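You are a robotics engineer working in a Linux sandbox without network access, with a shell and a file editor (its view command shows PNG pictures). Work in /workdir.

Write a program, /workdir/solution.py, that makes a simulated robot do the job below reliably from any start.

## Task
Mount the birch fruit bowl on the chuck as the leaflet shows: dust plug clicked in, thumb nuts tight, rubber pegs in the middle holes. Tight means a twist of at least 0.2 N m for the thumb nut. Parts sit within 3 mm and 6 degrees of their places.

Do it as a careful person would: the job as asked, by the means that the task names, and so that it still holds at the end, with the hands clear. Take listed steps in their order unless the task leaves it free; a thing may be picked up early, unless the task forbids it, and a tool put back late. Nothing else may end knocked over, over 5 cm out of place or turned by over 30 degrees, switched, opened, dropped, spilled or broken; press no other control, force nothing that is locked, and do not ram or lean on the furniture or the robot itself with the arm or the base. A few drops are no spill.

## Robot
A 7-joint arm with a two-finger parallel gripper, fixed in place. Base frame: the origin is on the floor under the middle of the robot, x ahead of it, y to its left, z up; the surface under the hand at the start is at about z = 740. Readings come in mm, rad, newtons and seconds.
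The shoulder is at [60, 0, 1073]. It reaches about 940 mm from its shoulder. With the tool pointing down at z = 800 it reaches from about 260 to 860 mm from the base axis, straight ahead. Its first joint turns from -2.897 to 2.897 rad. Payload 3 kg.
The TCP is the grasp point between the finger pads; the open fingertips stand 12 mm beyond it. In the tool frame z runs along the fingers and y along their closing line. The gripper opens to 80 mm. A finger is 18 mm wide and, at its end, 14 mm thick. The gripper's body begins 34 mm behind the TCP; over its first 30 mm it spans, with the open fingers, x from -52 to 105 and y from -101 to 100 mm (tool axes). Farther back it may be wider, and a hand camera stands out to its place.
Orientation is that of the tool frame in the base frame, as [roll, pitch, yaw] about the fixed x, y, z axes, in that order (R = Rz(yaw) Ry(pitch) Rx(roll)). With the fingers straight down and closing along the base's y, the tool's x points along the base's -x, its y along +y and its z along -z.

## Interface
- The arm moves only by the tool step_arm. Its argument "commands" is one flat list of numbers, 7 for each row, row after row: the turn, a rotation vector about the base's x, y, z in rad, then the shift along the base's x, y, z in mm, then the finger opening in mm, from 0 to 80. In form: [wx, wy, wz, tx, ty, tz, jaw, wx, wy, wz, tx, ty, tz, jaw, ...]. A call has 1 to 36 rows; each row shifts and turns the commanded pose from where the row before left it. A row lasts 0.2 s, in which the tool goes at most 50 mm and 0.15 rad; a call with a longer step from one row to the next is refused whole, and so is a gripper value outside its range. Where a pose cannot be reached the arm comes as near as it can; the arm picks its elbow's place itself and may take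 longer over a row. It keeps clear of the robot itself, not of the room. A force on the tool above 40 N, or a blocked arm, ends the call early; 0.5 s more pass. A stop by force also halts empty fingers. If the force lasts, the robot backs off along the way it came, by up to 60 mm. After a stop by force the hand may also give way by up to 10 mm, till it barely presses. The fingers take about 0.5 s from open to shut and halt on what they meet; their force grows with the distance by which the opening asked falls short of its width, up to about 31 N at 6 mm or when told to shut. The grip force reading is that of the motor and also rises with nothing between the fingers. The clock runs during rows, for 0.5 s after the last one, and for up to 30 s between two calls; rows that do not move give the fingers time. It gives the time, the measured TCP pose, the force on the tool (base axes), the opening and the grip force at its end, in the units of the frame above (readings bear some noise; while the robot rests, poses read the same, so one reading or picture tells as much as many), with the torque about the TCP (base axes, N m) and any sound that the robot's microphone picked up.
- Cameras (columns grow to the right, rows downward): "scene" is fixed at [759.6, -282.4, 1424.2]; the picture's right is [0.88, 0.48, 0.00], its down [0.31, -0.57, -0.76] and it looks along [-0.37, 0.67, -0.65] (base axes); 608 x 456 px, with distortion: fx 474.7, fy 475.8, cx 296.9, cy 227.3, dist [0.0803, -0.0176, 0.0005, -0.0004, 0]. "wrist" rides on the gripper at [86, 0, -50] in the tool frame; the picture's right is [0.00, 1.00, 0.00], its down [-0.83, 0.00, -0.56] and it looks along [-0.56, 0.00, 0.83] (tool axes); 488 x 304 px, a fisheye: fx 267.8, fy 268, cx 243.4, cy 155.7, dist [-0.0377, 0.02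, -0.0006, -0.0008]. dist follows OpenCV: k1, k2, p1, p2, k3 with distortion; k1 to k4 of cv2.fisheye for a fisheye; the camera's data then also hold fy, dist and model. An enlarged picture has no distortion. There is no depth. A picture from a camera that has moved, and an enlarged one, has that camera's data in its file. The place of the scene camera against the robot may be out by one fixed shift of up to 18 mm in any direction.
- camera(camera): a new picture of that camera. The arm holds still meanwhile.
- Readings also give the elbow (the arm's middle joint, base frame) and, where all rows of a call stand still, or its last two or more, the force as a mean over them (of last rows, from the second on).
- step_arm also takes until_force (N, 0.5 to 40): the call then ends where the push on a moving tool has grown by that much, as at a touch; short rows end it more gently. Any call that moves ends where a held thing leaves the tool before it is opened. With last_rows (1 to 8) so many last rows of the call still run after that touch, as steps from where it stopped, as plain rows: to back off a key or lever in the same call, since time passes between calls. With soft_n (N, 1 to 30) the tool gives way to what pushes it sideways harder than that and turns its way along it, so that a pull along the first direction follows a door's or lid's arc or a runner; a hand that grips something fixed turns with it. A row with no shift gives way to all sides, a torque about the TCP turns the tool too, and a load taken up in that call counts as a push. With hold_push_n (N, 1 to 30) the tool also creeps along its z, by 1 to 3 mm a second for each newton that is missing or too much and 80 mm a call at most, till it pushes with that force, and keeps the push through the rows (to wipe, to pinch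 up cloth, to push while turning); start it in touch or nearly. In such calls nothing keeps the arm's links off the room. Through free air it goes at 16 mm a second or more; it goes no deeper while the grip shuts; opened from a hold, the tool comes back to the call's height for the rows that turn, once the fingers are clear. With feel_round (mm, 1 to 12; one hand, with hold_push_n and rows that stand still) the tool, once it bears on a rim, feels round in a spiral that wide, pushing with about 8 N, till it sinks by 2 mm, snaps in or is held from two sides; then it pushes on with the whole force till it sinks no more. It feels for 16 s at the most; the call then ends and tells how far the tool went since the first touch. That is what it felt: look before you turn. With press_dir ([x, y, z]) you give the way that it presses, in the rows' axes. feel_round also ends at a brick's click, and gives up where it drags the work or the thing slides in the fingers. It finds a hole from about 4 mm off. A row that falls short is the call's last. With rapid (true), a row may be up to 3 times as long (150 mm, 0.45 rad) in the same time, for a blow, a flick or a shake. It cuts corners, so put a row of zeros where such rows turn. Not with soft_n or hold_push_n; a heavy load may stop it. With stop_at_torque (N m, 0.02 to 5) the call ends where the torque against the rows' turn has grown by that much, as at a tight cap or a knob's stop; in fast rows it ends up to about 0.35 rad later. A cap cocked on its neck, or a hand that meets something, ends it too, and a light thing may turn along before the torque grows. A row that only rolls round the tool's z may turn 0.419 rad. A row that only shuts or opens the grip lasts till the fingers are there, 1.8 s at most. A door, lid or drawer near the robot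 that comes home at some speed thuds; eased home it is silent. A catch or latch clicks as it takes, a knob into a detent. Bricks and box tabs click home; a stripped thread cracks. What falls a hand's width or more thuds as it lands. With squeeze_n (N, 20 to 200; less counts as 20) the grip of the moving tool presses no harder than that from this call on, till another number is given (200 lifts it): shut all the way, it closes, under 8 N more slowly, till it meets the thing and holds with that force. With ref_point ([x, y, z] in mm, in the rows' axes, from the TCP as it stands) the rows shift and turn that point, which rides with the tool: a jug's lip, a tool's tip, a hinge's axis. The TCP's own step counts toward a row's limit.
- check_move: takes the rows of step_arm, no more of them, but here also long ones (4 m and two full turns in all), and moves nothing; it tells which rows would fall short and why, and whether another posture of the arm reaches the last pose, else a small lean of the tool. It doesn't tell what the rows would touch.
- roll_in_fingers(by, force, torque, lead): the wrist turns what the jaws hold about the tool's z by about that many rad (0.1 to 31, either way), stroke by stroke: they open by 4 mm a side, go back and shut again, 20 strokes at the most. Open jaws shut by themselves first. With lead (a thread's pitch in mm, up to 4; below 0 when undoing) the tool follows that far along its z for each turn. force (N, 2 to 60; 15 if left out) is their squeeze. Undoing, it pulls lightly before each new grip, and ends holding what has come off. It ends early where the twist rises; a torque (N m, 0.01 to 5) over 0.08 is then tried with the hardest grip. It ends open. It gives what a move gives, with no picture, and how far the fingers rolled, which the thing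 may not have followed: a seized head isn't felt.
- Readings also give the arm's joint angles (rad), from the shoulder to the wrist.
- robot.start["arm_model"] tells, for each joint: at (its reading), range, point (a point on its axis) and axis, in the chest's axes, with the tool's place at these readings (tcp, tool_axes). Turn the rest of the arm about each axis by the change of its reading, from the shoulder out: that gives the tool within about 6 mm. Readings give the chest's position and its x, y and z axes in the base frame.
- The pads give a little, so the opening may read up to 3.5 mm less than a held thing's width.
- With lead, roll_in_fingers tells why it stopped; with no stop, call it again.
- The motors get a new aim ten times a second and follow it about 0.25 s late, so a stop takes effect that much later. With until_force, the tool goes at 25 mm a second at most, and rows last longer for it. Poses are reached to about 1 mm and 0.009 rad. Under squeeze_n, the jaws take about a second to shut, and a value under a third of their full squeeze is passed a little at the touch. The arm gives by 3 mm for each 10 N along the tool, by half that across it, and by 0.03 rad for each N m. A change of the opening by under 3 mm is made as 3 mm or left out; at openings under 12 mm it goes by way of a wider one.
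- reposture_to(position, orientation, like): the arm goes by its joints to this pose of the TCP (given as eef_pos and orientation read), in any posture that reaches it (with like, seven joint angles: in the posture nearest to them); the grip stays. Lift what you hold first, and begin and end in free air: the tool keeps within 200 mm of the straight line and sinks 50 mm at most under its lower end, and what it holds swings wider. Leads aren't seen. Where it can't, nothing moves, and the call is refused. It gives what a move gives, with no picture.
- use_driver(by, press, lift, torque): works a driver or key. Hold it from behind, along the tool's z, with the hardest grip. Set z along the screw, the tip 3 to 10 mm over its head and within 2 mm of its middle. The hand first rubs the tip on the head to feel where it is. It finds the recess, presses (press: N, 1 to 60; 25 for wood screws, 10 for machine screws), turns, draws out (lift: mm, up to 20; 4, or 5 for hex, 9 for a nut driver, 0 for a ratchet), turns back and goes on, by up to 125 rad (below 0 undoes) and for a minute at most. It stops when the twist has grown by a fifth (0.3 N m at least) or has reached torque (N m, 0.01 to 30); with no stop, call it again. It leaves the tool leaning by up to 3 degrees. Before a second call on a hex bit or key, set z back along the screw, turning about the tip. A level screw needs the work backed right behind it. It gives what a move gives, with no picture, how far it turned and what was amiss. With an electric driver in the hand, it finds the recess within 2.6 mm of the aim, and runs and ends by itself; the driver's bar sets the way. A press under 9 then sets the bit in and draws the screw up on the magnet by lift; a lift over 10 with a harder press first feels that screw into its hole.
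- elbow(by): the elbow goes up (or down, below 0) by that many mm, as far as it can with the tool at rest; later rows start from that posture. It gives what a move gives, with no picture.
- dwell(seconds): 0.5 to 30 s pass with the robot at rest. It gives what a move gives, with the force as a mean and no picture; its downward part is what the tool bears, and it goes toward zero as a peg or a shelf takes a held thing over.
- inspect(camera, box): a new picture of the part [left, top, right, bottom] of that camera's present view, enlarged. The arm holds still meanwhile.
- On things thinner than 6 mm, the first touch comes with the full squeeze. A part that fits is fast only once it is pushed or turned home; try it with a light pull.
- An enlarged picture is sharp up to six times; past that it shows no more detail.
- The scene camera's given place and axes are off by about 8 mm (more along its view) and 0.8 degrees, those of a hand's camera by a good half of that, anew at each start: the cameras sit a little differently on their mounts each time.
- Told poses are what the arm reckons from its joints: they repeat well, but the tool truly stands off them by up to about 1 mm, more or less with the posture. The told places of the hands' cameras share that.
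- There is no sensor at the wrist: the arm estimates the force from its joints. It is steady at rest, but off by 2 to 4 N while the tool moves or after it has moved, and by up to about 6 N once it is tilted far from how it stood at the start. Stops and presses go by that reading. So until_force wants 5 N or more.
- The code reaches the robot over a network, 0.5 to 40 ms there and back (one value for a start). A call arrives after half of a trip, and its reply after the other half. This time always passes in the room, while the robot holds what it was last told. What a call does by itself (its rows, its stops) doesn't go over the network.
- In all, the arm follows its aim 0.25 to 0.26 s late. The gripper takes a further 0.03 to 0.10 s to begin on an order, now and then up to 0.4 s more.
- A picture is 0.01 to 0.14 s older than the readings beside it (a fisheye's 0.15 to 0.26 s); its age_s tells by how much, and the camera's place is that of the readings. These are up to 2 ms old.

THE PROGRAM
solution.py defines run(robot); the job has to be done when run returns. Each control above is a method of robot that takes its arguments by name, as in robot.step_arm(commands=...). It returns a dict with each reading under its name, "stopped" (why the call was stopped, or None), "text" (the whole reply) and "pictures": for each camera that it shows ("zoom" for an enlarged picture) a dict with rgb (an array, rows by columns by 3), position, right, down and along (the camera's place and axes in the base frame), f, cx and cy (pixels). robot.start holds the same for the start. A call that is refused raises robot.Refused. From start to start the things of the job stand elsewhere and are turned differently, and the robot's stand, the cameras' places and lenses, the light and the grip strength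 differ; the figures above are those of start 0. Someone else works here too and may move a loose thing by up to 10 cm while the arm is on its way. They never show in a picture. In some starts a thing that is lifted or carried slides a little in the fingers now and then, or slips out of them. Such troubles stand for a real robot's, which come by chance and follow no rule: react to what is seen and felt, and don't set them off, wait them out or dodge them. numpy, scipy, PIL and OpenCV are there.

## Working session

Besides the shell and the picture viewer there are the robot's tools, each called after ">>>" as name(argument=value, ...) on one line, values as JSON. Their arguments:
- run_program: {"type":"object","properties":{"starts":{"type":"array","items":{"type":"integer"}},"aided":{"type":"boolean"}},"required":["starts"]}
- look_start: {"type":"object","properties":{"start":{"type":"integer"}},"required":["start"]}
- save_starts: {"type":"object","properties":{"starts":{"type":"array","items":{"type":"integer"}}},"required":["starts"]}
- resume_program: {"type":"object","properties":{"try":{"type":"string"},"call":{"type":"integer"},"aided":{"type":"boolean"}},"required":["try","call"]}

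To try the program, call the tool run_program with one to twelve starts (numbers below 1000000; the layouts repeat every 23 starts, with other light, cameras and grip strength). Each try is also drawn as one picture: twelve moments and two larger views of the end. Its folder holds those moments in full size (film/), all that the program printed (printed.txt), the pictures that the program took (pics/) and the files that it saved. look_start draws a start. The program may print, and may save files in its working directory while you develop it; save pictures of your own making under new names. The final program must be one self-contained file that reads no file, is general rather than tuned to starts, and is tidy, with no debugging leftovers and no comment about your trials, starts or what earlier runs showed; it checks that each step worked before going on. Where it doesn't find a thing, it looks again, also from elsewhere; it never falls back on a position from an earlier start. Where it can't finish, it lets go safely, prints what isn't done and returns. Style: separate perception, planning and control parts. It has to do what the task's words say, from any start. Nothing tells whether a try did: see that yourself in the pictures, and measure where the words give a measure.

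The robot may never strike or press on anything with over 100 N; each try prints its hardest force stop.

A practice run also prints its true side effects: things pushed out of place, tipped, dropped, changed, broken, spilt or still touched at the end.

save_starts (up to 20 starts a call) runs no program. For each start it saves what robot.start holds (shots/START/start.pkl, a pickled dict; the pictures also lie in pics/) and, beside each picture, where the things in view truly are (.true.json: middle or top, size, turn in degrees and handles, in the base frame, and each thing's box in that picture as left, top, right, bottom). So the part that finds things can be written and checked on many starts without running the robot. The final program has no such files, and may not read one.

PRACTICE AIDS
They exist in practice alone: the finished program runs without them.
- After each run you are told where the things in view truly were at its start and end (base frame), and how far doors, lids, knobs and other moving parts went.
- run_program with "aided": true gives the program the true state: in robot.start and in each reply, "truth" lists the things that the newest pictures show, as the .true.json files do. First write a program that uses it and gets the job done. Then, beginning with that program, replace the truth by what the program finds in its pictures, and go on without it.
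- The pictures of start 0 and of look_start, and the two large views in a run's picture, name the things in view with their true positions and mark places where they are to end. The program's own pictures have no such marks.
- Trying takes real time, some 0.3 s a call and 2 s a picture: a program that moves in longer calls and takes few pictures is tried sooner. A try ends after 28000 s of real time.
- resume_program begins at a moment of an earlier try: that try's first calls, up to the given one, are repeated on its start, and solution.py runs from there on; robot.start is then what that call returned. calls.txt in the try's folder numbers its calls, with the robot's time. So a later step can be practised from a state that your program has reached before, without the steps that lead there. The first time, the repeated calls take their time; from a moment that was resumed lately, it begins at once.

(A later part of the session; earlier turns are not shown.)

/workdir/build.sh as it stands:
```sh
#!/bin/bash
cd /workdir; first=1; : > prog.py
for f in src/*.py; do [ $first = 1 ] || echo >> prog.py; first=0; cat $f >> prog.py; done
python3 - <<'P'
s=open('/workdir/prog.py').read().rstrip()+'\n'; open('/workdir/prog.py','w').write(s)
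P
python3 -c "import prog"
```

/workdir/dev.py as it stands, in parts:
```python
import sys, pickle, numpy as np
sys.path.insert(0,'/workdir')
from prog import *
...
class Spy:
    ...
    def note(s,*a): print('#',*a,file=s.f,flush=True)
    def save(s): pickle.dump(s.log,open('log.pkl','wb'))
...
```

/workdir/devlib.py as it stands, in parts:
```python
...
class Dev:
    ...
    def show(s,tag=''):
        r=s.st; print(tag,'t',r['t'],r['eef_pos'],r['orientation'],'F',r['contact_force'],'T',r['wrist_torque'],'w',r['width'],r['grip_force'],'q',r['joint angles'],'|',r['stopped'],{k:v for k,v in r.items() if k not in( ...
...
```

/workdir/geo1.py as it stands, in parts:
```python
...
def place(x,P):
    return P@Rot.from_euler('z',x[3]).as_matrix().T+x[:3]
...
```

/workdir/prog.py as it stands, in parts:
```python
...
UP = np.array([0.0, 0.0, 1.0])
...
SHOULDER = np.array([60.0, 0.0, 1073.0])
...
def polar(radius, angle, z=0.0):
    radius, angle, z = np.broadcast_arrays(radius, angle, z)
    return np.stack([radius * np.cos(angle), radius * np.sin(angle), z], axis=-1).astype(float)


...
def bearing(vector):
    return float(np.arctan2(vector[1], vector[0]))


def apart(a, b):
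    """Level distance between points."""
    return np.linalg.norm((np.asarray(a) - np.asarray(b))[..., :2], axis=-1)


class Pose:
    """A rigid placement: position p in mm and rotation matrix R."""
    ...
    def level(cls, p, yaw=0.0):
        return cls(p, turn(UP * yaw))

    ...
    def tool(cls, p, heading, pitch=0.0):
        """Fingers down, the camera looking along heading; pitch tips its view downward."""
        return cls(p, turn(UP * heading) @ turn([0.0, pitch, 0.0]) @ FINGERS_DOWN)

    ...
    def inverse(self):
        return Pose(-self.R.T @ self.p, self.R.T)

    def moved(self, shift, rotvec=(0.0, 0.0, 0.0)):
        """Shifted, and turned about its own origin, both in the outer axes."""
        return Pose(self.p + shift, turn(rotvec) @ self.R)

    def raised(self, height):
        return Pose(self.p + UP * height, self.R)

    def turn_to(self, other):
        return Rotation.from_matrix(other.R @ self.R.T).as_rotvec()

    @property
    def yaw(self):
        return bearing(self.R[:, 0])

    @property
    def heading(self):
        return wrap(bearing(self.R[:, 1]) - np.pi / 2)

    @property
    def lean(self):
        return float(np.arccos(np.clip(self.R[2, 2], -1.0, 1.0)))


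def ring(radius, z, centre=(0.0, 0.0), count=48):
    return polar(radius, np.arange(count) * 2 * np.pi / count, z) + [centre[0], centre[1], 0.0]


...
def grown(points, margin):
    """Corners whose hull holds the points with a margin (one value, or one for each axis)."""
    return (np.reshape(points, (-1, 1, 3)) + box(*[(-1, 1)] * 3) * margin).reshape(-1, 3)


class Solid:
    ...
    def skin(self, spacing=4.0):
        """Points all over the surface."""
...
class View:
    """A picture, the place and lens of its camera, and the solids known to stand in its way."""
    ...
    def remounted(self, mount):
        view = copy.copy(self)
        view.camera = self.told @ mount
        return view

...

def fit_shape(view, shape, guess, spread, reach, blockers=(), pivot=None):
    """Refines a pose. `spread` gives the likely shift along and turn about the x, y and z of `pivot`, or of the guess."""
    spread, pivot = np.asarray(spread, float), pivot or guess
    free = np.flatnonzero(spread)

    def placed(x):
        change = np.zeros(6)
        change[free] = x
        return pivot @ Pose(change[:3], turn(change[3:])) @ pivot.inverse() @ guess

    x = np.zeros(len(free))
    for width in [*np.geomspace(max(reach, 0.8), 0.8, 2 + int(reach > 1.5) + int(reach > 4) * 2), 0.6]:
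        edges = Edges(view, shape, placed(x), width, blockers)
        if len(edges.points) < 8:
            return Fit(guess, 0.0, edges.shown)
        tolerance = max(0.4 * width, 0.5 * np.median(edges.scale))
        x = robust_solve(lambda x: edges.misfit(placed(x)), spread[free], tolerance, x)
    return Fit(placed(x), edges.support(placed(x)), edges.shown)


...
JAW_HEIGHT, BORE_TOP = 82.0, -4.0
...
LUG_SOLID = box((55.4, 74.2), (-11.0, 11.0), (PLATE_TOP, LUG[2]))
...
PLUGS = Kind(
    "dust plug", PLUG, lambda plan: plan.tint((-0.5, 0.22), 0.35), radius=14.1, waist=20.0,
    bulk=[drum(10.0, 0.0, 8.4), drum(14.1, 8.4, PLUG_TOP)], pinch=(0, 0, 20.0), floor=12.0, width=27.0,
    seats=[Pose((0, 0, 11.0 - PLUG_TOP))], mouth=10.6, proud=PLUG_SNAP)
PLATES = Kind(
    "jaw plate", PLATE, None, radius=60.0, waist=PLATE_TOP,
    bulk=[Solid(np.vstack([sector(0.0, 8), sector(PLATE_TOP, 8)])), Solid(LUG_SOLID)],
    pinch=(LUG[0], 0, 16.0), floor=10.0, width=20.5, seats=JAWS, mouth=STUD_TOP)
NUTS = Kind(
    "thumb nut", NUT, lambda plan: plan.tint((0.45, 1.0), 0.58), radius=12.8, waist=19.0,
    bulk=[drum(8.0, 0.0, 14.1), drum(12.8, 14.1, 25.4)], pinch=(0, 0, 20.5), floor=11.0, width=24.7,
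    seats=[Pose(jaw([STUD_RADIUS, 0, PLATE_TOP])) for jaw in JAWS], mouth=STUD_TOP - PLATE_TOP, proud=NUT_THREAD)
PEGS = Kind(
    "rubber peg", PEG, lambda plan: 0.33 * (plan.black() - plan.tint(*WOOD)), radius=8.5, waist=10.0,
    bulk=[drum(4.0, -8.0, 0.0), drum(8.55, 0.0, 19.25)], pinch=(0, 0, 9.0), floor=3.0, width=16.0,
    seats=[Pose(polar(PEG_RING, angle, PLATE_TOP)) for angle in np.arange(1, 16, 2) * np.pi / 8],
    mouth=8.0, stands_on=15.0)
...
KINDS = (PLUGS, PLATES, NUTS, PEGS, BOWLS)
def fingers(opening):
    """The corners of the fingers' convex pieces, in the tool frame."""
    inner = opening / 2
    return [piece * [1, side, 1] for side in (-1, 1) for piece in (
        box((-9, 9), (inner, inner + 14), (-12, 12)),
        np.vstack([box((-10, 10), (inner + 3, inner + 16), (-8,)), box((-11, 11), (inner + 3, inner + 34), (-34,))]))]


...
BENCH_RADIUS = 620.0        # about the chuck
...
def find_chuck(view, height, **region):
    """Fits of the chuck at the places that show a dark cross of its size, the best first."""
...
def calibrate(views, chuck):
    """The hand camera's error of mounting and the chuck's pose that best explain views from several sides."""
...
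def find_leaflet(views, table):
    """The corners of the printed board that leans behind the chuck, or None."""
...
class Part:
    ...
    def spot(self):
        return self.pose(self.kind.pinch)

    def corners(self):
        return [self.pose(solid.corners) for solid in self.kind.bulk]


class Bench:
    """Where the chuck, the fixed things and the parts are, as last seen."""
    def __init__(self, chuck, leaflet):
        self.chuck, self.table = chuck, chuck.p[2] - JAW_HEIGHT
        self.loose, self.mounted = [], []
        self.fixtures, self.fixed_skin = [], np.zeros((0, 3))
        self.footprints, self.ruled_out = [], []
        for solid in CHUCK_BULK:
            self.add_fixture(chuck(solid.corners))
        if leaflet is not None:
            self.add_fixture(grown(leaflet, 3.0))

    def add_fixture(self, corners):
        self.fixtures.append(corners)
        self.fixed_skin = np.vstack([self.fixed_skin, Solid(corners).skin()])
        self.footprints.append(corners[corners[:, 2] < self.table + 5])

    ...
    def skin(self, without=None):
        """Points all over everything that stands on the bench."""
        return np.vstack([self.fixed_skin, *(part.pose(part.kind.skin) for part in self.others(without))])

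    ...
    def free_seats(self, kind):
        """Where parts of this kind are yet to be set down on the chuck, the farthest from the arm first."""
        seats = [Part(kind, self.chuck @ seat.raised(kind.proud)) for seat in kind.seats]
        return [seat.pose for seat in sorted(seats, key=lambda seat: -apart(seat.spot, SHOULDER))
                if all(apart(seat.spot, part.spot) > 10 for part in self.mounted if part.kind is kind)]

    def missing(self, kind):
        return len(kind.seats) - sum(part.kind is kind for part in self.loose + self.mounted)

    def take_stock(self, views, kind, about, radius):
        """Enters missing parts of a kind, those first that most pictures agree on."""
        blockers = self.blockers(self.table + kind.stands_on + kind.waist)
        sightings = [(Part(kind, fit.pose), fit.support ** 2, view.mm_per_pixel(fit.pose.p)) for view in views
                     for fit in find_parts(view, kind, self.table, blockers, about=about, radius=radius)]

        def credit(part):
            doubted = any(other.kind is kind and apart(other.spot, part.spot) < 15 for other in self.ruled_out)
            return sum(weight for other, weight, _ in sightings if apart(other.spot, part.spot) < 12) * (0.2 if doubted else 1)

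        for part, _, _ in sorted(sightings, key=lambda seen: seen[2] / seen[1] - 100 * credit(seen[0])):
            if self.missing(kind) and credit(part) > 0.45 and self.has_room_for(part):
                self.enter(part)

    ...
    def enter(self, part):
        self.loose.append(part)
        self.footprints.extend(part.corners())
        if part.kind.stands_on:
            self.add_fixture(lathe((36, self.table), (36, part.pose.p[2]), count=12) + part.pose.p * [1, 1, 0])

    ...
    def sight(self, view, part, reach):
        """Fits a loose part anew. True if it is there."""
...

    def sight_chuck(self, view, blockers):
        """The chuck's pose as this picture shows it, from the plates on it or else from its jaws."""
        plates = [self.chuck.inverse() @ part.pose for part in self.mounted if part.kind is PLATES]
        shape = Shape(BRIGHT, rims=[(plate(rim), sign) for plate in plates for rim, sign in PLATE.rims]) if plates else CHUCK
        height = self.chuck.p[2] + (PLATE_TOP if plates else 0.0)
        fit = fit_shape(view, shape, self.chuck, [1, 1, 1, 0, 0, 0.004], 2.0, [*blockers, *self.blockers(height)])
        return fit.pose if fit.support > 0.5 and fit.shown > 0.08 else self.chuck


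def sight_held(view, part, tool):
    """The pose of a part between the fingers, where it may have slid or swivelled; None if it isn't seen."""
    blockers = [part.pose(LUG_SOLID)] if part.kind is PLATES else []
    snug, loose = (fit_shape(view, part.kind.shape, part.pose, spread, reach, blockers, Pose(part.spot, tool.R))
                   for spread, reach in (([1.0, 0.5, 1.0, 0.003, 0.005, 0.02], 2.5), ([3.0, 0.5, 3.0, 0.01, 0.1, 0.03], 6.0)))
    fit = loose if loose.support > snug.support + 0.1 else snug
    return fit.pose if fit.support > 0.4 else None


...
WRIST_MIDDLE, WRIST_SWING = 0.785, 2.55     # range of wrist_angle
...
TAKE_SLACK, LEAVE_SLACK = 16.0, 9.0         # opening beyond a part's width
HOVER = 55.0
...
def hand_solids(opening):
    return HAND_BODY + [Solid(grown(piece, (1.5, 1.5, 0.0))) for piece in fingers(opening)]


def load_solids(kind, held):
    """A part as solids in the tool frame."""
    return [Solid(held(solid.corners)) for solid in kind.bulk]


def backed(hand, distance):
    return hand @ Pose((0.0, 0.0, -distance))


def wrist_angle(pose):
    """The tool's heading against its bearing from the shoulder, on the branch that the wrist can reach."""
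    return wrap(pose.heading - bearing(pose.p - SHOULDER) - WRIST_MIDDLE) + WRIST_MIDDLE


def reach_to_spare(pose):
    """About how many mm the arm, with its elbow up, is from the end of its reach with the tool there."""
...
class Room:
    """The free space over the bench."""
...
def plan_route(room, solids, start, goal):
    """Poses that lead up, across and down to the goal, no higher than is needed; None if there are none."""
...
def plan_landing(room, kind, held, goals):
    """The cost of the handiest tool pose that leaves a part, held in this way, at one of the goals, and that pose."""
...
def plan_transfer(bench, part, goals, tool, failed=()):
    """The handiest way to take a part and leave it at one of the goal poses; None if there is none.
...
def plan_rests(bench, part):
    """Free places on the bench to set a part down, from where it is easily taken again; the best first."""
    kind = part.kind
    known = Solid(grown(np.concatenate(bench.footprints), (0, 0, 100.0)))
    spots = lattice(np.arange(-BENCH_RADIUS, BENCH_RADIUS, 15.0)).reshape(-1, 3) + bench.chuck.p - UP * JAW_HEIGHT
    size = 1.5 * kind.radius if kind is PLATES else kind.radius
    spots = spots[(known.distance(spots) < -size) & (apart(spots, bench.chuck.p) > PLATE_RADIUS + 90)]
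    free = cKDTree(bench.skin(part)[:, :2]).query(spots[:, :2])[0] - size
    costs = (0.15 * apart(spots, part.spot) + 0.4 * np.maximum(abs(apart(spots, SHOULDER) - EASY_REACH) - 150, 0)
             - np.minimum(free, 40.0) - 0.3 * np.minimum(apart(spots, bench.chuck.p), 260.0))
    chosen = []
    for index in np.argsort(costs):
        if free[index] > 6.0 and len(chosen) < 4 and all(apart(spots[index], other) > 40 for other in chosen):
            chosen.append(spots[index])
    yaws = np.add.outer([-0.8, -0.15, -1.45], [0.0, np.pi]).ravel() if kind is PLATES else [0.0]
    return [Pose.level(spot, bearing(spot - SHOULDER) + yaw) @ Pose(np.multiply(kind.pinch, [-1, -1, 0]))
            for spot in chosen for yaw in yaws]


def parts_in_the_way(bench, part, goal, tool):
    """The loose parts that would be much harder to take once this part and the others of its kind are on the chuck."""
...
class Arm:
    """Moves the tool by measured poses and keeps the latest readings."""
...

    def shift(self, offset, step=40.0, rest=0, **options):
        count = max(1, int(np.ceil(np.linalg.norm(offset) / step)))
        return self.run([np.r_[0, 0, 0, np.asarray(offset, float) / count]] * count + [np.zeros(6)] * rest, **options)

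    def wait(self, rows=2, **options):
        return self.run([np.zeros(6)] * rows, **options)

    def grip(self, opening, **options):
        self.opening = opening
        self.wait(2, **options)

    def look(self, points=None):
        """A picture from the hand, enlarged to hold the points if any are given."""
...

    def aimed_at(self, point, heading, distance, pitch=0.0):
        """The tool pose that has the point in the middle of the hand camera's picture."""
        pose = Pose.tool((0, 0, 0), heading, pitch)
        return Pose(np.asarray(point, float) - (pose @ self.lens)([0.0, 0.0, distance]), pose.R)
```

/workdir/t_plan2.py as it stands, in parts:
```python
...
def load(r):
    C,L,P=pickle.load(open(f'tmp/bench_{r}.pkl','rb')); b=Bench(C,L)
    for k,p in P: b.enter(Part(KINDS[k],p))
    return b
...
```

```bash
cd /workdir && python3 - <<'P'
s=open('src/48_bench.py').read()
s=s.replace("self.footprints, self.ruled_out = [], []","self.footprints, self.holders, self.ruled_out = [], [], []")
s=s.replace('''        if part.kind.stands_on:
            self.add_fixture(''','''        if part.kind.stands_on and all(apart(holder.p, part.spot) > 10 for holder in self.holders):
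            self.holders.append(part.pose)
            self.add_fixture(''')
a=s.index("def sight_held")
s=s[:a].rstrip()+'''

    def sight_placed(self, view, part):
        """The pose of a part that has been left on the chuck, where it may sit high or tilted; None if it isn't seen."""
        blockers = self.blockers(part.pose.p[2] + part.kind.waist, part) + own_blockers(part)
        fits = [fit_shape(view, part.kind.shape, part.pose.raised(height), [0.5, 0.5, 4.0, 0.01, 0.01, 0.005], 3.0, blockers)
                for height in (0.0, 5.0, -5.0)]
        fit = max(fits, key=lambda fit: fit.support)
        return fit.pose if fit.support > 0.45 else None


def own_blockers(part):
    return [part.pose(LUG_SOLID)] if part.kind is PLATES else []


def sight_held(view, part, tool):
    """The pose of a part between the fingers, where it may have slid or swivelled; None if it isn't seen."""
    snug, loose = (fit_shape(view, part.kind.shape, part.pose, spread, reach, own_blockers(part), Pose(part.spot, tool.R))
                   for spread, reach in (([1.0, 0.5, 1.0, 0.003, 0.005, 0.02], 2.5), ([3.0, 0.5, 3.0, 0.01, 0.1, 0.03], 6.0)))
    fit = loose if loose.support > snug.support + 0.1 else snug
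    return fit.pose if fit.support > 0.4 else None

'''
open('src/48_bench.py','w').write(s)
s=open('src/50_plan.py').read()
s=s.replace('''    kind = part.kind
    known =''','''    kind = part.kind
    if kind.stands_on:
        empty = [holder for holder in bench.holders if all(apart(holder.p, other.spot) > 10 for other in bench.loose)]
        return sorted(empty, key=lambda holder: apart(holder.p, SHOULDER))
    known =''')
s=s.rstrip()+'''


def plan_next(bench, kind, tool):
    """The part to move next to get this kind onto the chuck, and whether it is only to be set aside."""
    parts = sorted((part for part in bench.loose if part.kind is kind),
                   key=lambda part: -apart(part.spot, SHOULDER) if kind is PEGS else apart(part.spot, bench.chuck.p))
    for part in parts:
        direct = plan_transfer(bench, part, bench.free_seats(kind), tool)
        if kind is not PEGS and (direct is None or direct.cost > 30.0):
            aside = plan_transfer(bench, part, plan_rests(bench, part), tool)
            if aside and (direct is None or aside.cost < direct.cost - 20.0):
                return part, True
        if direct:
            in_the_way = parts_in_the_way(bench, part, direct.goal, tool) if kind is PLATES else []
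            return (in_the_way[0], True) if in_the_way else (part, False)
    return parts[0], True


def plan_station(lens, point, height, side=0.0):
    """A tool pose from which the hand camera looks down on a point from this height."""
    heading = bearing(point - SHOULDER) + side
    poses = [aimed_at(lens, point, heading, height / np.cos(0.59 - pitch), pitch) for pitch in (0.3, 0.45, 0.15, 0.0, -0.15)]
    return max(poses, key=lambda pose: min(reach_to_spare(pose), 10.0))


def aimed_at(lens, point, heading, distance, pitch):
    """The tool pose that has the point in the middle of the hand camera's picture."""
    pose = Pose.tool((0, 0, 0), heading, pitch)
    return Pose(point - (pose @ lens)([0.0, 0.0, distance]), pose.R)

'''
open('src/50_plan.py','w').write(s)
s=open('src/60_arm.py').read()
s=s[:s.index("    def aimed_at")].rstrip()+"\n\n"
s=s.replace('''    @property
    def force(self):
        return np.array(self.reading.get("mean force", self.reading["contact_force"]), float)

''','''    @property
    def heard(self):
        return "heard:" in self.reading["text"]

''')
s=s.replace('''    def shift(self, offset, step=40.0, rest=0, **options):
        count = max(1, int(np.ceil(np.linalg.norm(offset) / step)))
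        return self.run([np.r_[0, 0, 0, np.asarray(offset, float) / count]] * count + [np.zeros(6)] * rest, **options)

''','''    def spin(self, angle, step, sink=0.0, **options):
        """Turns about the vertical, after one row for the fingers."""
        count = int(np.ceil(abs(angle) / step))
        self.asked = self.asked.moved(np.zeros(3), UP * angle)
        return self.run([np.zeros(6)] + [np.r_[UP * angle, -UP * sink] / count] * count, **options)

    def raise_elbow(self):
        """Brings the elbow back up where turning the hand has swung it aside."""
        if abs(self.reading["joint angles"][2]) > 0.45:
            self.reading = self.robot.elbow(by=150)

''')
open('src/60_arm.py','w').write(s)
P
cat > src/65_scout.py <<'E'
# ============================================================================
# Control: looking round
# ============================================================================

TABLE_HEIGHT = 740.0
SURVEY_HEIGHT = 390.0       # of the camera over the bench; the hand then clears the leaflet
SURVEY_POINTS = ((430, -0.15), (430, -0.65), (720, -0.6), (720, -0.2), (720, 0.2), (720, 0.6), (430, 0.85), (430, 0.35))
CHUCK_VIEWS = ((-1.4, 0.0), (-0.9, 0.45), (0.0, 0.55), (0.0, -0.3), (1.57, 0.0), (1.57, 0.45), (2.9, 0.4), (3.1, -0.1))


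class Trouble(Exception):
    """A step has not worked."""


def about_shoulder(radius, angle, z):
    return SHOULDER * [1, 1, 0] + polar(radius, angle, z)


def survey_stations(arm, chuck, offset=0.0):
    ahead, table = bearing(chuck.p - SHOULDER), chuck.p[2] - JAW_HEIGHT
    return [plan_station(arm.lens, about_shoulder(radius, ahead + side + offset, table), SURVEY_HEIGHT)
            for radius, side in SURVEY_POINTS]


def look_from(arm, pose, points=None):
    """A picture from a pose that is reached through free air."""
    arm.move(pose)
    arm.raise_elbow()
    return arm.look(points)


def spot_chuck(arm):
    """The chuck's rough pose: guessed from the fixed camera, else swept for, and confirmed from the hand."""
    height = TABLE_HEIGHT + JAW_HEIGHT
    guesses = [fit.pose.p for fit in find_chuck(View(arm.robot.start["pictures"]["scene"]), height)[:2]]
    for guess in guesses + [about_shoulder(560, angle, height) for angle in (0.0, -0.5, 0.5, 1.0, -1.0)]:
        station = plan_station(arm.lens, np.r_[guess[:2], height], SURVEY_HEIGHT - JAW_HEIGHT)
        fits = find_chuck(look_from(arm, station), height)
        if fits and fits[0].support > 0.7:
            return Pose.level(np.r_[fits[0].pose.p[:2], height], fits[0].pose.yaw)
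    raise Trouble("the chuck was not found")


def map_bench(arm):
    """Looks over the bench, calibrates the hand camera on the chuck and returns the map."""
    chuck = spot_chuck(arm)
    ahead, distance = bearing(chuck.p - SHOULDER), apart(chuck.p, SHOULDER)
    survey = [look_from(arm, station) for station in survey_stations(arm, chuck)]
    behind = grown(chuck.p + polar(260, ahead, 60), 170.0)
    board = [look_from(arm, Pose.tool(about_shoulder(distance - 60, ahead + side, chuck.p[2] + 220), ahead - side, -0.3), behind)
             for side in (0.16, 0.0, -0.16)]
    arm.move(Pose.tool(chuck.p + UP * 220, ahead))
    close, calibration = [], None
    for stand_off in (190.0, 230.0):
        poses = [aimed_at(arm.lens, chuck.p, ahead + side, stand_off, pitch) for side, pitch in CHUCK_VIEWS]
        close += [look_from(arm, pose, chuck(ring(95, 0))) for pose in poses if reach_to_spare(pose) > 0]
        if calibration := calibrate(close + survey, chuck):
            break
    else:
        raise Trouble("the chuck was not seen clearly")
    arm.mount, chuck = calibration
    bench = Bench(chuck, find_leaflet([view.remounted(arm.mount) for view in board], chuck.p[2] - JAW_HEIGHT))
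    for kind in sorted(KINDS, key=lambda kind: -kind.radius):
        bench.take_stock([view.remounted(arm.mount) for view in survey], kind, chuck.p, BENCH_RADIUS)
    return bench

E
cat > src/70_job.py <<'E'
# ============================================================================
# Control: the job
# ============================================================================

TOUCH = 8.0                 # N
STROKE = 4.6                # the wrist's turn for each new grip on a nut
TIGHT = 0.22                # N m
TRIES = 10


class Job:
    """Takes the parts to the chuck one by one, checks each, and sorts out what goes wrong."""

    def __init__(self, robot):
        self.arm = Arm(robot)
        self.bench = None
        self.load, self.held = None, None
        self.failed_grips, self.lost = [], []
        self.done = []

    def run(self):
        self.bench = map_bench(self.arm)
        for kind in KINDS:
            self.mount_all(kind)
            self.done.append(kind)

    def mount_all(self, kind):
        troubles = 0
        for _ in range(2 * len(kind.seats) + 2 * TRIES):
            try:
                self.tidy_up()
                if not self.bench.free_seats(kind):
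                    return
                self.advance(kind)
            except Trouble as trouble:
                print(f"{kind.name}: {trouble}")
                troubles += 1
                if troubles == TRIES:
                    break
        raise Trouble(f"gave up at the {kind.name}")

    def advance(self, kind):
        """Mounts one part of this kind, or sets one aside that can't go straight on or would be in the way."""
        if not any(part.kind is kind for part in self.bench.loose):
            self.search(kind)
        part, aside = plan_next(self.bench, kind, self.arm.pose)
        goal = self.take(part, plan_rests(self.bench, part) if aside else self.bench.free_seats(kind))
        if aside:
            self.set_aside(goal)
        else:
            self.put_on_chuck(goal)

    # ---- moving about

    def move(self, *goals, **options):
        stopped = self.arm.move(*goals, **options)
        self.check_load()
        return stopped

    def check_load(self):
        if self.load and abs(self.arm.width - self.load.kind.width) > 5.0:
            part, self.load = self.load, None
            self.lost.append(Part(part.kind, self.arm.pose @ self.held))
            raise Trouble(f"the {part.kind.name} slipped out of the fingers")

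    def travel(self, goal):
        solids = hand_solids(self.arm.width) + (load_solids(self.load.kind, self.held) if self.load else [])
        route = plan_route(Room(self.bench), solids, self.arm.pose, goal)
        if route is None:
            raise Trouble("there is no free way")
        if stopped := self.move(*route):
            raise Trouble(f"the arm stopped on its way: {stopped}")
        self.arm.raise_elbow()

    def back_off(self):
        self.move(backed(self.arm.pose, HOVER), step=25.0)

    def look_at(self, *parts, margin=20.0):
        return self.arm.look(grown(np.concatenate([corners for part in parts for corners in part.corners()]), margin))

    # ---- finding parts again

    def tidy_up(self):
        """After a trouble: sets down what is still held, and looks for what has gone from its place."""
        if self.load:
            _, hand = plan_landing(Room(self.bench), self.load.kind, self.held, plan_rests(self.bench, self.load))
            if hand is None:
                raise Trouble("there is no free place on the bench")
            self.set_aside(hand @ self.held)
        while self.lost:
            part = self.lost.pop()
            self.search_near(part.kind, np.r_[part.spot[:2], self.bench.table])

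    def search_near(self, kind, point):
        self.arm.opening, missing, views = 80.0, self.bench.missing(kind), []
        for height, side in ((300.0, 0.0), (300.0, 1.3), (SURVEY_HEIGHT, -0.9)):
            self.travel(plan_station(self.arm.lens, point, height, side))
            views.append(self.arm.look(grown(point, (150, 150, 0))))
            self.bench.take_stock(views, kind, point, 200.0)
            if self.bench.missing(kind) < missing:
                return

    def search(self, kind):
        """Looks over the whole bench, from other places each time, till a part of this kind is found."""
        self.arm.opening, views = 80.0, []
        for offset in (0.1, -0.1):
            for station in survey_stations(self.arm, self.bench.chuck, offset):
                self.travel(station)
                views.append(self.arm.look())
            self.bench.take_stock(views, kind, self.bench.chuck.p, BENCH_RADIUS + 100)
            if any(part.kind is kind for part in self.bench.loose):
                return
        raise Trouble(f"a {kind.name} was not found")

    def lose(self, part, why):
        self.bench.loose.remove(part)
        self.bench.ruled_out.append(part)
        self.lost.append(part)
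        return Trouble(why)

    # ---- taking and leaving

    def line_up(self, part, goals):
        """Brings the open hand over a part, as seen from close by, and returns the plan for taking it."""
        self.arm.opening, seen = part.kind.width + TAKE_SLACK, False
        for _ in range(5):
            plan = plan_transfer(self.bench, part, goals, self.arm.pose, self.failed_grips)
            if plan is None:
                raise Trouble(f"the {part.kind.name} can't be taken where it is")
            hover = backed(plan.hand, HOVER)
            if seen and apart(hover.p, self.arm.pose.p) < 15 and np.linalg.norm(hover.turn_to(self.arm.pose)) < 0.3:
                return plan
            self.failed_grips.append(plan.hand)
            self.travel(hover)
            self.failed_grips.pop()
            seen = self.bench.sight(self.look_at(part), part, 9.0)
            if not seen:
                raise self.lose(part, f"the {part.kind.name} is no longer where it was seen")
        raise Trouble(f"no settled way was found to take the {part.kind.name}")

    def take(self, part, goals):
        """Takes a part and lifts it clear. Returns the goal pose that suits the grip."""
        arm, plan = self.arm, self.line_up(part, goals)
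        self.move(backed(plan.hand, HOVER - 15.0), plan.hand, until_force=TOUCH)
        if np.linalg.norm(arm.pose.p - plan.hand.p) > 3.5:
            self.failed_grips.append(plan.hand)
            self.back_off()
            raise Trouble(f"the hand stopped short of the {part.kind.name}")
        arm.grip(0.0)
        if abs(arm.width - part.kind.width) > 3.0:
            arm.grip(part.kind.width + TAKE_SLACK)
            self.back_off()
            raise Trouble(f"the fingers did not shut on the {part.kind.name}")
        self.bench.loose.remove(part)
        slip = plan.hand.inverse()(arm.pose.p) * [1, 0, 1]
        self.load, self.held = part, Pose(plan.held.p - slip, plan.held.R)
        self.move(*plan.way_out, step=12.0, rest=0)
        return plan.goal

    def lower(self, goal, mouth, on_chuck):
        """Looks at the held part over its goal and lowers it till it rests. Returns by how much it fell short."""
        arm, part = self.arm, self.load
        self.travel(goal.raised(mouth + 14.0) @ self.held.inverse())
        part.pose = arm.pose @ self.held
        view = self.look_at(part, Part(part.kind, goal), margin=max(5.0, 45.0 - part.kind.radius))
        pose = sight_held(view, part, arm.pose)
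        if pose is None:
            raise Trouble(f"the {part.kind.name} is not seen between the fingers")
        part.pose, self.held = pose, arm.pose.inverse() @ pose
        if on_chuck:
            goal = self.bench.sight_chuck(view, part.corners()) @ self.bench.chuck.inverse() @ goal
        hand = goal @ self.held.inverse()
        self.move(hand.raised(mouth + 3.0), step=5.0)
        self.move(hand.raised(-1.5), step=4.0, until_force=TOUCH)
        if mouth and arm.pose.p[2] - hand.p[2] > 1.2:
            arm.wait(3, hold_push_n=10, feel_round=3, press_dir=[0, 0, -1])
            self.check_load()
        return arm.pose.p[2] - hand.p[2]

    def let_go(self):
        part, self.load = self.load, None
        part.pose = self.arm.pose @ self.held
        self.arm.grip(part.kind.width + LEAVE_SLACK)
        self.back_off()
        return part

    def set_aside(self, goal):
        self.lower(goal, self.load.kind.mouth if self.load.kind.stands_on else 0.0, on_chuck=False)
        part = self.let_go()
        part.pose = goal
        self.bench.loose.append(part)
        if not self.bench.sight(self.look_at(part), part, 6.0):
            raise self.lose(part, f"the {part.kind.name} did not stay where it was set down")

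    def put_on_chuck(self, goal):
        kind = self.load.kind
        for _ in range(3):
            if self.lower(goal, kind.mouth - kind.proud, on_chuck=True) < 2.5:
                break
            self.move(self.arm.pose.raised(kind.mouth + 10.0), step=15.0)
        else:
            raise Trouble(f"the {kind.name} does not go into its place")
        part = self.let_go()
        self.drive_home(part, goal.raised(-kind.proud))
        part.pose = goal.raised(-kind.proud)
        self.bench.mounted.append(part)

    # ---- making fast

    def height_over(self, part, seat):
        """Looks how far a part sits above its seat."""
        pose = self.bench.sight_placed(self.look_at(part), part)
        if pose is None or apart(pose.p, seat.p) > 2.5:
            self.lost.append(part)
            raise Trouble(f"the {part.kind.name} is not in its place")
        part.pose = pose
        return part.spot[2] - seat(part.kind.pinch)[2]

    def drive_home(self, part, seat):
        """Presses or screws a part home as its kind needs, and checks that it sits there."""
        part.pose = seat.raised(part.kind.proud)
        height = self.height_over(part, seat)
        for attempt in range(3):
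            if part.kind is NUTS and (attempt == 0 or height > 2.0):
                self.screw_down(seat)
            elif part.kind is PLUGS and (attempt == 0 or height > 2.0) or part.kind is PEGS and height > 2.0:
                self.press_down(part, seat)
            else:
                break
            part.pose = seat
            height = self.height_over(part, seat)
        if height > 2.0:
            self.bench.loose.append(part)
            raise Trouble(f"the {part.kind.name} sits {height:.0f} mm too high")

    def press_down(self, part, seat):
        """Presses on a part's top with the shut fingertips."""
        arm, top = self.arm, part.kind.skin[:, 2].max()
        home = Pose.tool(seat.p + UP * (top + 12.0), arm.pose.heading)
        arm.opening = 0.0
        self.move(home.raised(35.0), home.raised(part.pose.p[2] - seat.p[2] + 4.0), step=15.0)
        for force in (20.0, 33.0):
            self.move(home.raised(-2.0 - force / 2.5), step=1.5, until_force=force)
            if arm.heard:
                break
        self.move(home.raised(30.0), step=30.0, rest=0)
        arm.opening = part.kind.width + TAKE_SLACK
        self.move(home.raised(HOVER - 10.0), rest=2)

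    def screw_down(self, seat):
        """Turns a nut clockwise, grip after grip, till it has twice stopped the wrist."""
        arm, opening = self.arm, NUTS.width + LEAVE_SLACK
        start = Pose.tool(seat.p + UP * 30.0, bearing(seat.p - SHOULDER) + WRIST_MIDDLE + STROKE / 2)
        self.move(start.raised(35.0))
        arm.raise_elbow()
        self.move(start, step=12.0, until_force=TOUCH)
        stops = 0
        for _ in range(16):
            arm.opening = 0.0
            stopped = arm.spin(-STROKE, 0.12 if stops else 0.385, sink=0.7, stop_at_torque=TIGHT)
            turned = wrist_angle(start) - wrist_angle(arm.pose)
            stops = stops + 1 if stopped and (turned < 1.5 or not stops) else 0
            if stops == 2:
                arm.spin(-1.7, 0.1)
                arm.grip(opening)
                self.back_off()
                return
            arm.opening = opening
            arm.spin(turned, 0.385)
            arm.move(start, rest=0)
        self.back_off()
        raise Trouble("a thumb nut does not come tight")

    # ---- the end

    def withdraw(self):
        """Sets down anything still held and brings the open hand clear."""
        try:
            if self.load:
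                self.tidy_up()
        except Trouble:
            if self.load:
                self.arm.move(self.arm.pose.raised(self.bench.table - self.arm.pose.p[2]), until_force=TOUCH)
        self.arm.grip(min(80.0, self.arm.width + TAKE_SLACK))
        self.arm.move(self.arm.pose.raised(100.0))


def run(robot):
    job = Job(robot)
    try:
        job.run()
        print("The bowl is mounted.")
    except (Trouble, robot.Refused) as trouble:
        print(f"Stopped: {trouble}. Not done: " + ", ".join(kind.name for kind in KINDS if kind not in job.done))
    job.withdraw()
E
./build.sh
cat > devrun.py <<'E'
"""dev wrapper: runs prog with tracing"""
import sys; sys.path.insert(0,'/workdir')
from dev import *
import prog, traceback, time
def run(robot):
    s=Spy(robot); state={}
    def wrapf(owner,name,show):
        f=getattr(owner,name)
        def g(*a,**k):
            r=f(*a,**k)
            try: show(r,*a,**k)
            except Exception as e: s.note('show failed',name,repr(e))
            return r
        setattr(owner,name,g)
    def rv(p): return (Rotation.from_matrix(p.R).as_rotvec()*1000).round()
    fits=[]
    def keep(what,view,kind,guess,res,**k):
        if s.log: s.log[-1].setdefault('fits',[]).append(dict(what=what,kind=KINDS.index(kind) if kind else None,guess=guess,res=res,mount=view.told.inverse()@view.camera,**k))
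    wrapf(prog,'fit_shape',lambda r,*a,**k: fits.append(r))
    def sup(n): return [(round(f.support,2),round(f.shown,2)) for f in fits[-n:]]
    def m(b,arm):
        state['b']=b; s.note('MAP mount',arm.mount.p,rv(arm.mount),'chuck',b.chuck.p,round(b.chuck.yaw,4),'missing',[b.missing(k) for k in KINDS],'fixtures',len(b.fixtures))
        s.extra=dict(mount=(arm.mount.p,arm.mount.R),chuck=(b.chuck.p,b.chuck.yaw))
    wrapf(prog,'map_bench',m)
    wrapf(prog,'plan_next',lambda r,b,k,t: s.note('NEXT',r[0].kind.name,r[0].spot.round(),'aside' if r[1] else ''))
    wrapf(Job,'line_up',lambda r,j,p,g: s.note(f'PLAN c{r.cost:.0f} pitch {np.pi-r.hand.lean:.2f} w {wrist_angle(r.hand):.1f} -> {wrist_angle(r.goal@r.held.inverse()):.1f} out {apart(r.way_out[1].p,r.hand.p):.0f} goal',r.goal.p.round()))
    wrapf(Bench,'sight',lambda r,b,v,p,re_: (s.note('SIGHT',p.kind.name,r,p.spot,sup(1)),keep('sight',v,p.kind,p.pose,fits[-1].pose)))
    def sh(r,v,p,t):
        keep('held',v,p.kind,p.pose,r)
        s.note('HELD',p.kind.name,sup(2),*( [t.R.T@(r(p.kind.pinch)-p.spot),(t.R.T@p.pose.turn_to(r)*1000).round()] if r else ['NONE']))
    wrapf(prog,'sight_held',sh)
    wrapf(Bench,'sight_chuck',lambda r,b,v,bl: s.note('CHUCK',sup(1),r.p-b.chuck.p,round((r.yaw-b.chuck.yaw)*1000)))
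    wrapf(Bench,'sight_placed',lambda r,b,v,p: (keep('placed',v,p.kind,p.pose,r),s.note('PLACED',p.kind.name,sup(3),*([r.p-p.pose.p,round(r.lean*1000)] if r else ['NONE']))))
    wrapf(Job,'lower',lambda r,*a,**k: s.note('LOWER short',round(r,1)))
    wrapf(Bench,'take_stock',lambda r,b,v,k,*a: s.note('STOCK',k.name,[p.spot[:2].round().tolist() for p in b.loose if p.kind is k]))
    def pr(*a): s.note('PRINT',*a); print(f"[{s.n}]",*a)
    prog.print=pr
    try: prog.run(s)
    except Exception: s.note(traceback.format_exc()); raise
    finally: s.save()
E
cat > solution.py <<'E'
import sys; sys.path.insert(0,'/workdir')
from devrun import run
E
```

```text
(no output)
```

>>> run_program(starts=[23,24,27])

```text
start 23: the program ran to its end; ended at 350 s after 148 calls; force stops 0; side effects: none; picture: runs/019_start23/film.png
truly, at the start (base frame, mm): jaw plate middle [215.0, 478.0, 750.0], turned 142.0 degrees; jaw plate middle [372.0, 646.0, 750.0], turned 118.0 degrees; jaw plate middle [245.0, 802.0, 750.0], turned -105.0 degrees; jaw plate middle [80.0, 637.0, 750.0], turned -83.0 degrees; rubber peg middle [643.0, 127.0, 761.0], turned -45.0 degrees; rubber peg middle [676.0, 95.0, 761.0], turned -45.0 degrees; rubber peg middle [679.0, 163.0, 761.0], turned -45.0 degrees; rubber peg middle [711.0, 130.0, 761.0], turned -45.0 degrees; rubber peg middle [714.0, 198.0, 761.0], turned -45.0 degrees; rubber peg middle [747.0, 165.0, 761.0], turned -45.0 degrees; rubber peg middle [750.0, 233.0, 761.0], turned -45.0 degrees; rubber peg middle [782.0, 201.0, 761.0], turned -45.0 degrees; birch fruit bowl middle [607.0, 319.0, 772.0], turned -24.0 degrees; dust plug middle [306.0, 394.0, 753.0], turned -93.0 degrees; thumb nut middle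 [368.0, 302.0, 752.0], turned -28.0 degrees; thumb nut middle [405.0, 209.0, 752.0], turned -158.0 degrees
truly, at the end (base frame, mm): jaw plate middle [215.0, 478.0, 750.0], turned 142.0 degrees; jaw plate middle [372.0, 646.0, 750.0], turned 118.0 degrees; jaw plate middle [245.0, 802.0, 750.0], turned -105.0 degrees; jaw plate middle [80.0, 637.0, 750.0], turned -83.0 degrees; rubber peg middle [643.0, 127.0, 761.0], turned -45.0 degrees; rubber peg middle [676.0, 95.0, 761.0], turned -45.0 degrees; rubber peg middle [679.0, 163.0, 761.0], turned -45.0 degrees; rubber peg middle [711.0, 130.0, 761.0], turned -45.0 degrees; rubber peg middle [714.0, 198.0, 761.0], turned -45.0 degrees; rubber peg middle [747.0, 165.0, 761.0], turned -45.0 degrees; rubber peg middle [750.0, 233.0, 761.0], turned -45.0 degrees; rubber peg middle [782.0, 201.0, 761.0], turned -45.0 degrees; birch fruit bowl middle [607.0, 319.0, 772.0], turned -24.0 degrees; dust plug middle [424.0, 453.0, 820.0], turned -70.0 degrees; thumb nut middle [478.0, 237.0, 752.0], turned -21.0 degrees; thumb nut middle [405.0, 209.0, 752.0], turned -158.0 degrees
[74] jaw plate: the jaw plate is no longer where it was seen
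[82] jaw plate: the jaw plate is no longer where it was seen
[90] jaw plate: the jaw plate is no longer where it was seen
[98] jaw plate: the jaw plate is no longer where it was seen
[106] jaw plate: the jaw plate is no longer where it was seen
[114] jaw plate: the jaw plate is no longer where it was seen
[122] jaw plate: the jaw plate is no longer where it was seen
[130] jaw plate: the jaw plate is no longer where it was seen
[138] jaw plate: the jaw plate is no longer where it was seen
[146] jaw plate: the jaw plate is no longer where it was seen
[146] Stopped: gave up at the jaw plate. Not done: jaw plate, thumb nut, rubber peg, fruit bowl

start 24: the program ran to its end; ended at 389 s after 173 calls; force stops 0; side effects: none; picture: runs/019_start24/film.png
truly, at the start (base frame, mm): jaw plate middle [263.0, 417.0, 750.0], turned 162.0 degrees; jaw plate middle [432.0, 568.0, 750.0], turned -40.0 degrees; jaw plate middle [312.0, 725.0, 750.0], turned 32.0 degrees; jaw plate middle [147.0, 581.0, 750.0], turned -30.0 degrees; rubber peg middle [714.0, 57.0, 761.0], turned -45.0 degrees; rubber peg middle [747.0, 24.0, 761.0], turned -45.0 degrees; rubber peg middle [750.0, 92.0, 761.0], turned -45.0 degrees; rubber peg middle [782.0, 59.0, 761.0], turned -45.0 degrees; rubber peg middle [785.0, 127.0, 761.0], turned -45.0 degrees; rubber peg middle [817.0, 95.0, 761.0], turned -45.0 degrees; rubber peg middle [820.0, 163.0, 761.0], turned -45.0 degrees; rubber peg middle [853.0, 130.0, 761.0], turned -45.0 degrees; birch fruit bowl middle [705.0, 286.0, 772.0], turned -57.0 degrees; dust plug middle [369.0, 245.0, 753.0], turned -55.0 degrees; thumb nut middle [542.0, 216.0, 752.0], turned 103.0 degrees; thumb nut middle [594.0, 171.0,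 752.0], turned -42.0 degrees
truly, at the end (base frame, mm): 
[67] jaw plate: the thumb nut slipped out of the fingers
[90] jaw plate: the jaw plate is no longer where it was seen
[101] jaw plate: the jaw plate is no longer where it was seen
[112] jaw plate: the jaw plate is no longer where it was seen
[123] jaw plate: the jaw plate is no longer where it was seen
[134] jaw plate: the jaw plate is no longer where it was seen
[145] jaw plate: the jaw plate is no longer where it was seen
[155] jaw plate: the jaw plate is no longer where it was seen
[163] jaw plate: the jaw plate is no longer where it was seen
[171] jaw plate: the jaw plate is no longer where it was seen
[171] Stopped: gave up at the jaw plate. Not done: jaw plate, thumb nut, rubber peg, fruit bowl

start 27: the program ran to its end; ended at 380 s after 148 calls; force stops 0; side effects: none; picture: runs/019_start27/film.png
truly, at the start (base frame, mm): jaw plate middle [416.0, 62.0, 750.0], turned 61.0 degrees; jaw plate middle [659.0, 161.0, 750.0], turned 77.0 degrees; jaw plate middle [718.0, 334.0, 750.0], turned 111.0 degrees; jaw plate middle [462.0, 295.0, 750.0], turned -5.0 degrees; rubber peg middle [495.0, -415.0, 761.0], turned -90.0 degrees; rubber peg middle [495.0, -461.0, 761.0], turned -90.0 degrees; rubber peg middle [545.0, -415.0, 761.0], turned -90.0 degrees; rubber peg middle [545.0, -461.0, 761.0], turned -90.0 degrees; rubber peg middle [595.0, -415.0, 761.0], turned -90.0 degrees; rubber peg middle [595.0, -461.0, 761.0], turned -90.0 degrees; rubber peg middle [645.0, -415.0, 761.0], turned -90.0 degrees; rubber peg middle [645.0, -461.0, 761.0], turned -90.0 degrees; birch fruit bowl middle [609.0, -194.0, 772.0], turned -87.0 degrees; dust plug middle [404.0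, -121.0, 753.0], turned -46.0 degrees; thumb nut middle [382.0, -173.0, 752.0], turned -90.0 degrees; thumb nut middle [474.0, -159.0, 752.0], turned -95.0 degrees
truly, at the end (base frame, mm): jaw plate middle [416.0, 62.0, 750.0], turned 61.0 degrees; jaw plate middle [659.0, 161.0, 750.0], turned 77.0 degrees; jaw plate middle [718.0, 334.0, 750.0], turned 111.0 degrees; jaw plate middle [462.0, 295.0, 750.0], turned -5.0 degrees; rubber peg middle [495.0, -415.0, 761.0], turned -90.0 degrees; rubber peg middle [495.0, -461.0, 761.0], turned -90.0 degrees; rubber peg middle [545.0, -415.0, 761.0], turned -90.0 degrees; rubber peg middle [545.0, -461.0, 761.0], turned -90.0 degrees; rubber peg middle [595.0, -415.0, 761.0], turned -90.0 degrees; rubber peg middle [595.0, -461.0, 761.0], turned -90.0 degrees; rubber peg middle [645.0, -415.0, 761.0], turned -90.0 degrees; rubber peg middle [645.0, -461.0, 761.0], turned -90.0 degrees; birch fruit bowl middle [609.0, -194.0, 772.0], turned -87.0 degrees; dust plug middle [570.0, -30.0, 819.0], turned -23.0 degrees; thumb nut middle [382.0, -173.0, 752.0], turned -90.0 degrees; thumb nut middle [490.0, -320.0, 752.0], turned -87.0 degrees
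[74] jaw plate: the jaw plate is no longer where it was seen
[82] jaw plate: the jaw plate is no longer where it was seen
[90] jaw plate: the jaw plate is no longer where it was seen
[98] jaw plate: the jaw plate is no longer where it was seen
[106] jaw plate: the jaw plate is no longer where it was seen
[114] jaw plate: the jaw plate is no longer where it was seen
[122] jaw plate: the jaw plate is no longer where it was seen
[130] jaw plate: the jaw plate is no longer where it was seen
[138] jaw plate: the jaw plate is no longer where it was seen
[146] jaw plate: the jaw plate is no longer where it was seen
[146] Stopped: gave up at the jaw plate. Not done: jaw plate, thumb nut, rubber peg, fruit bowl
```

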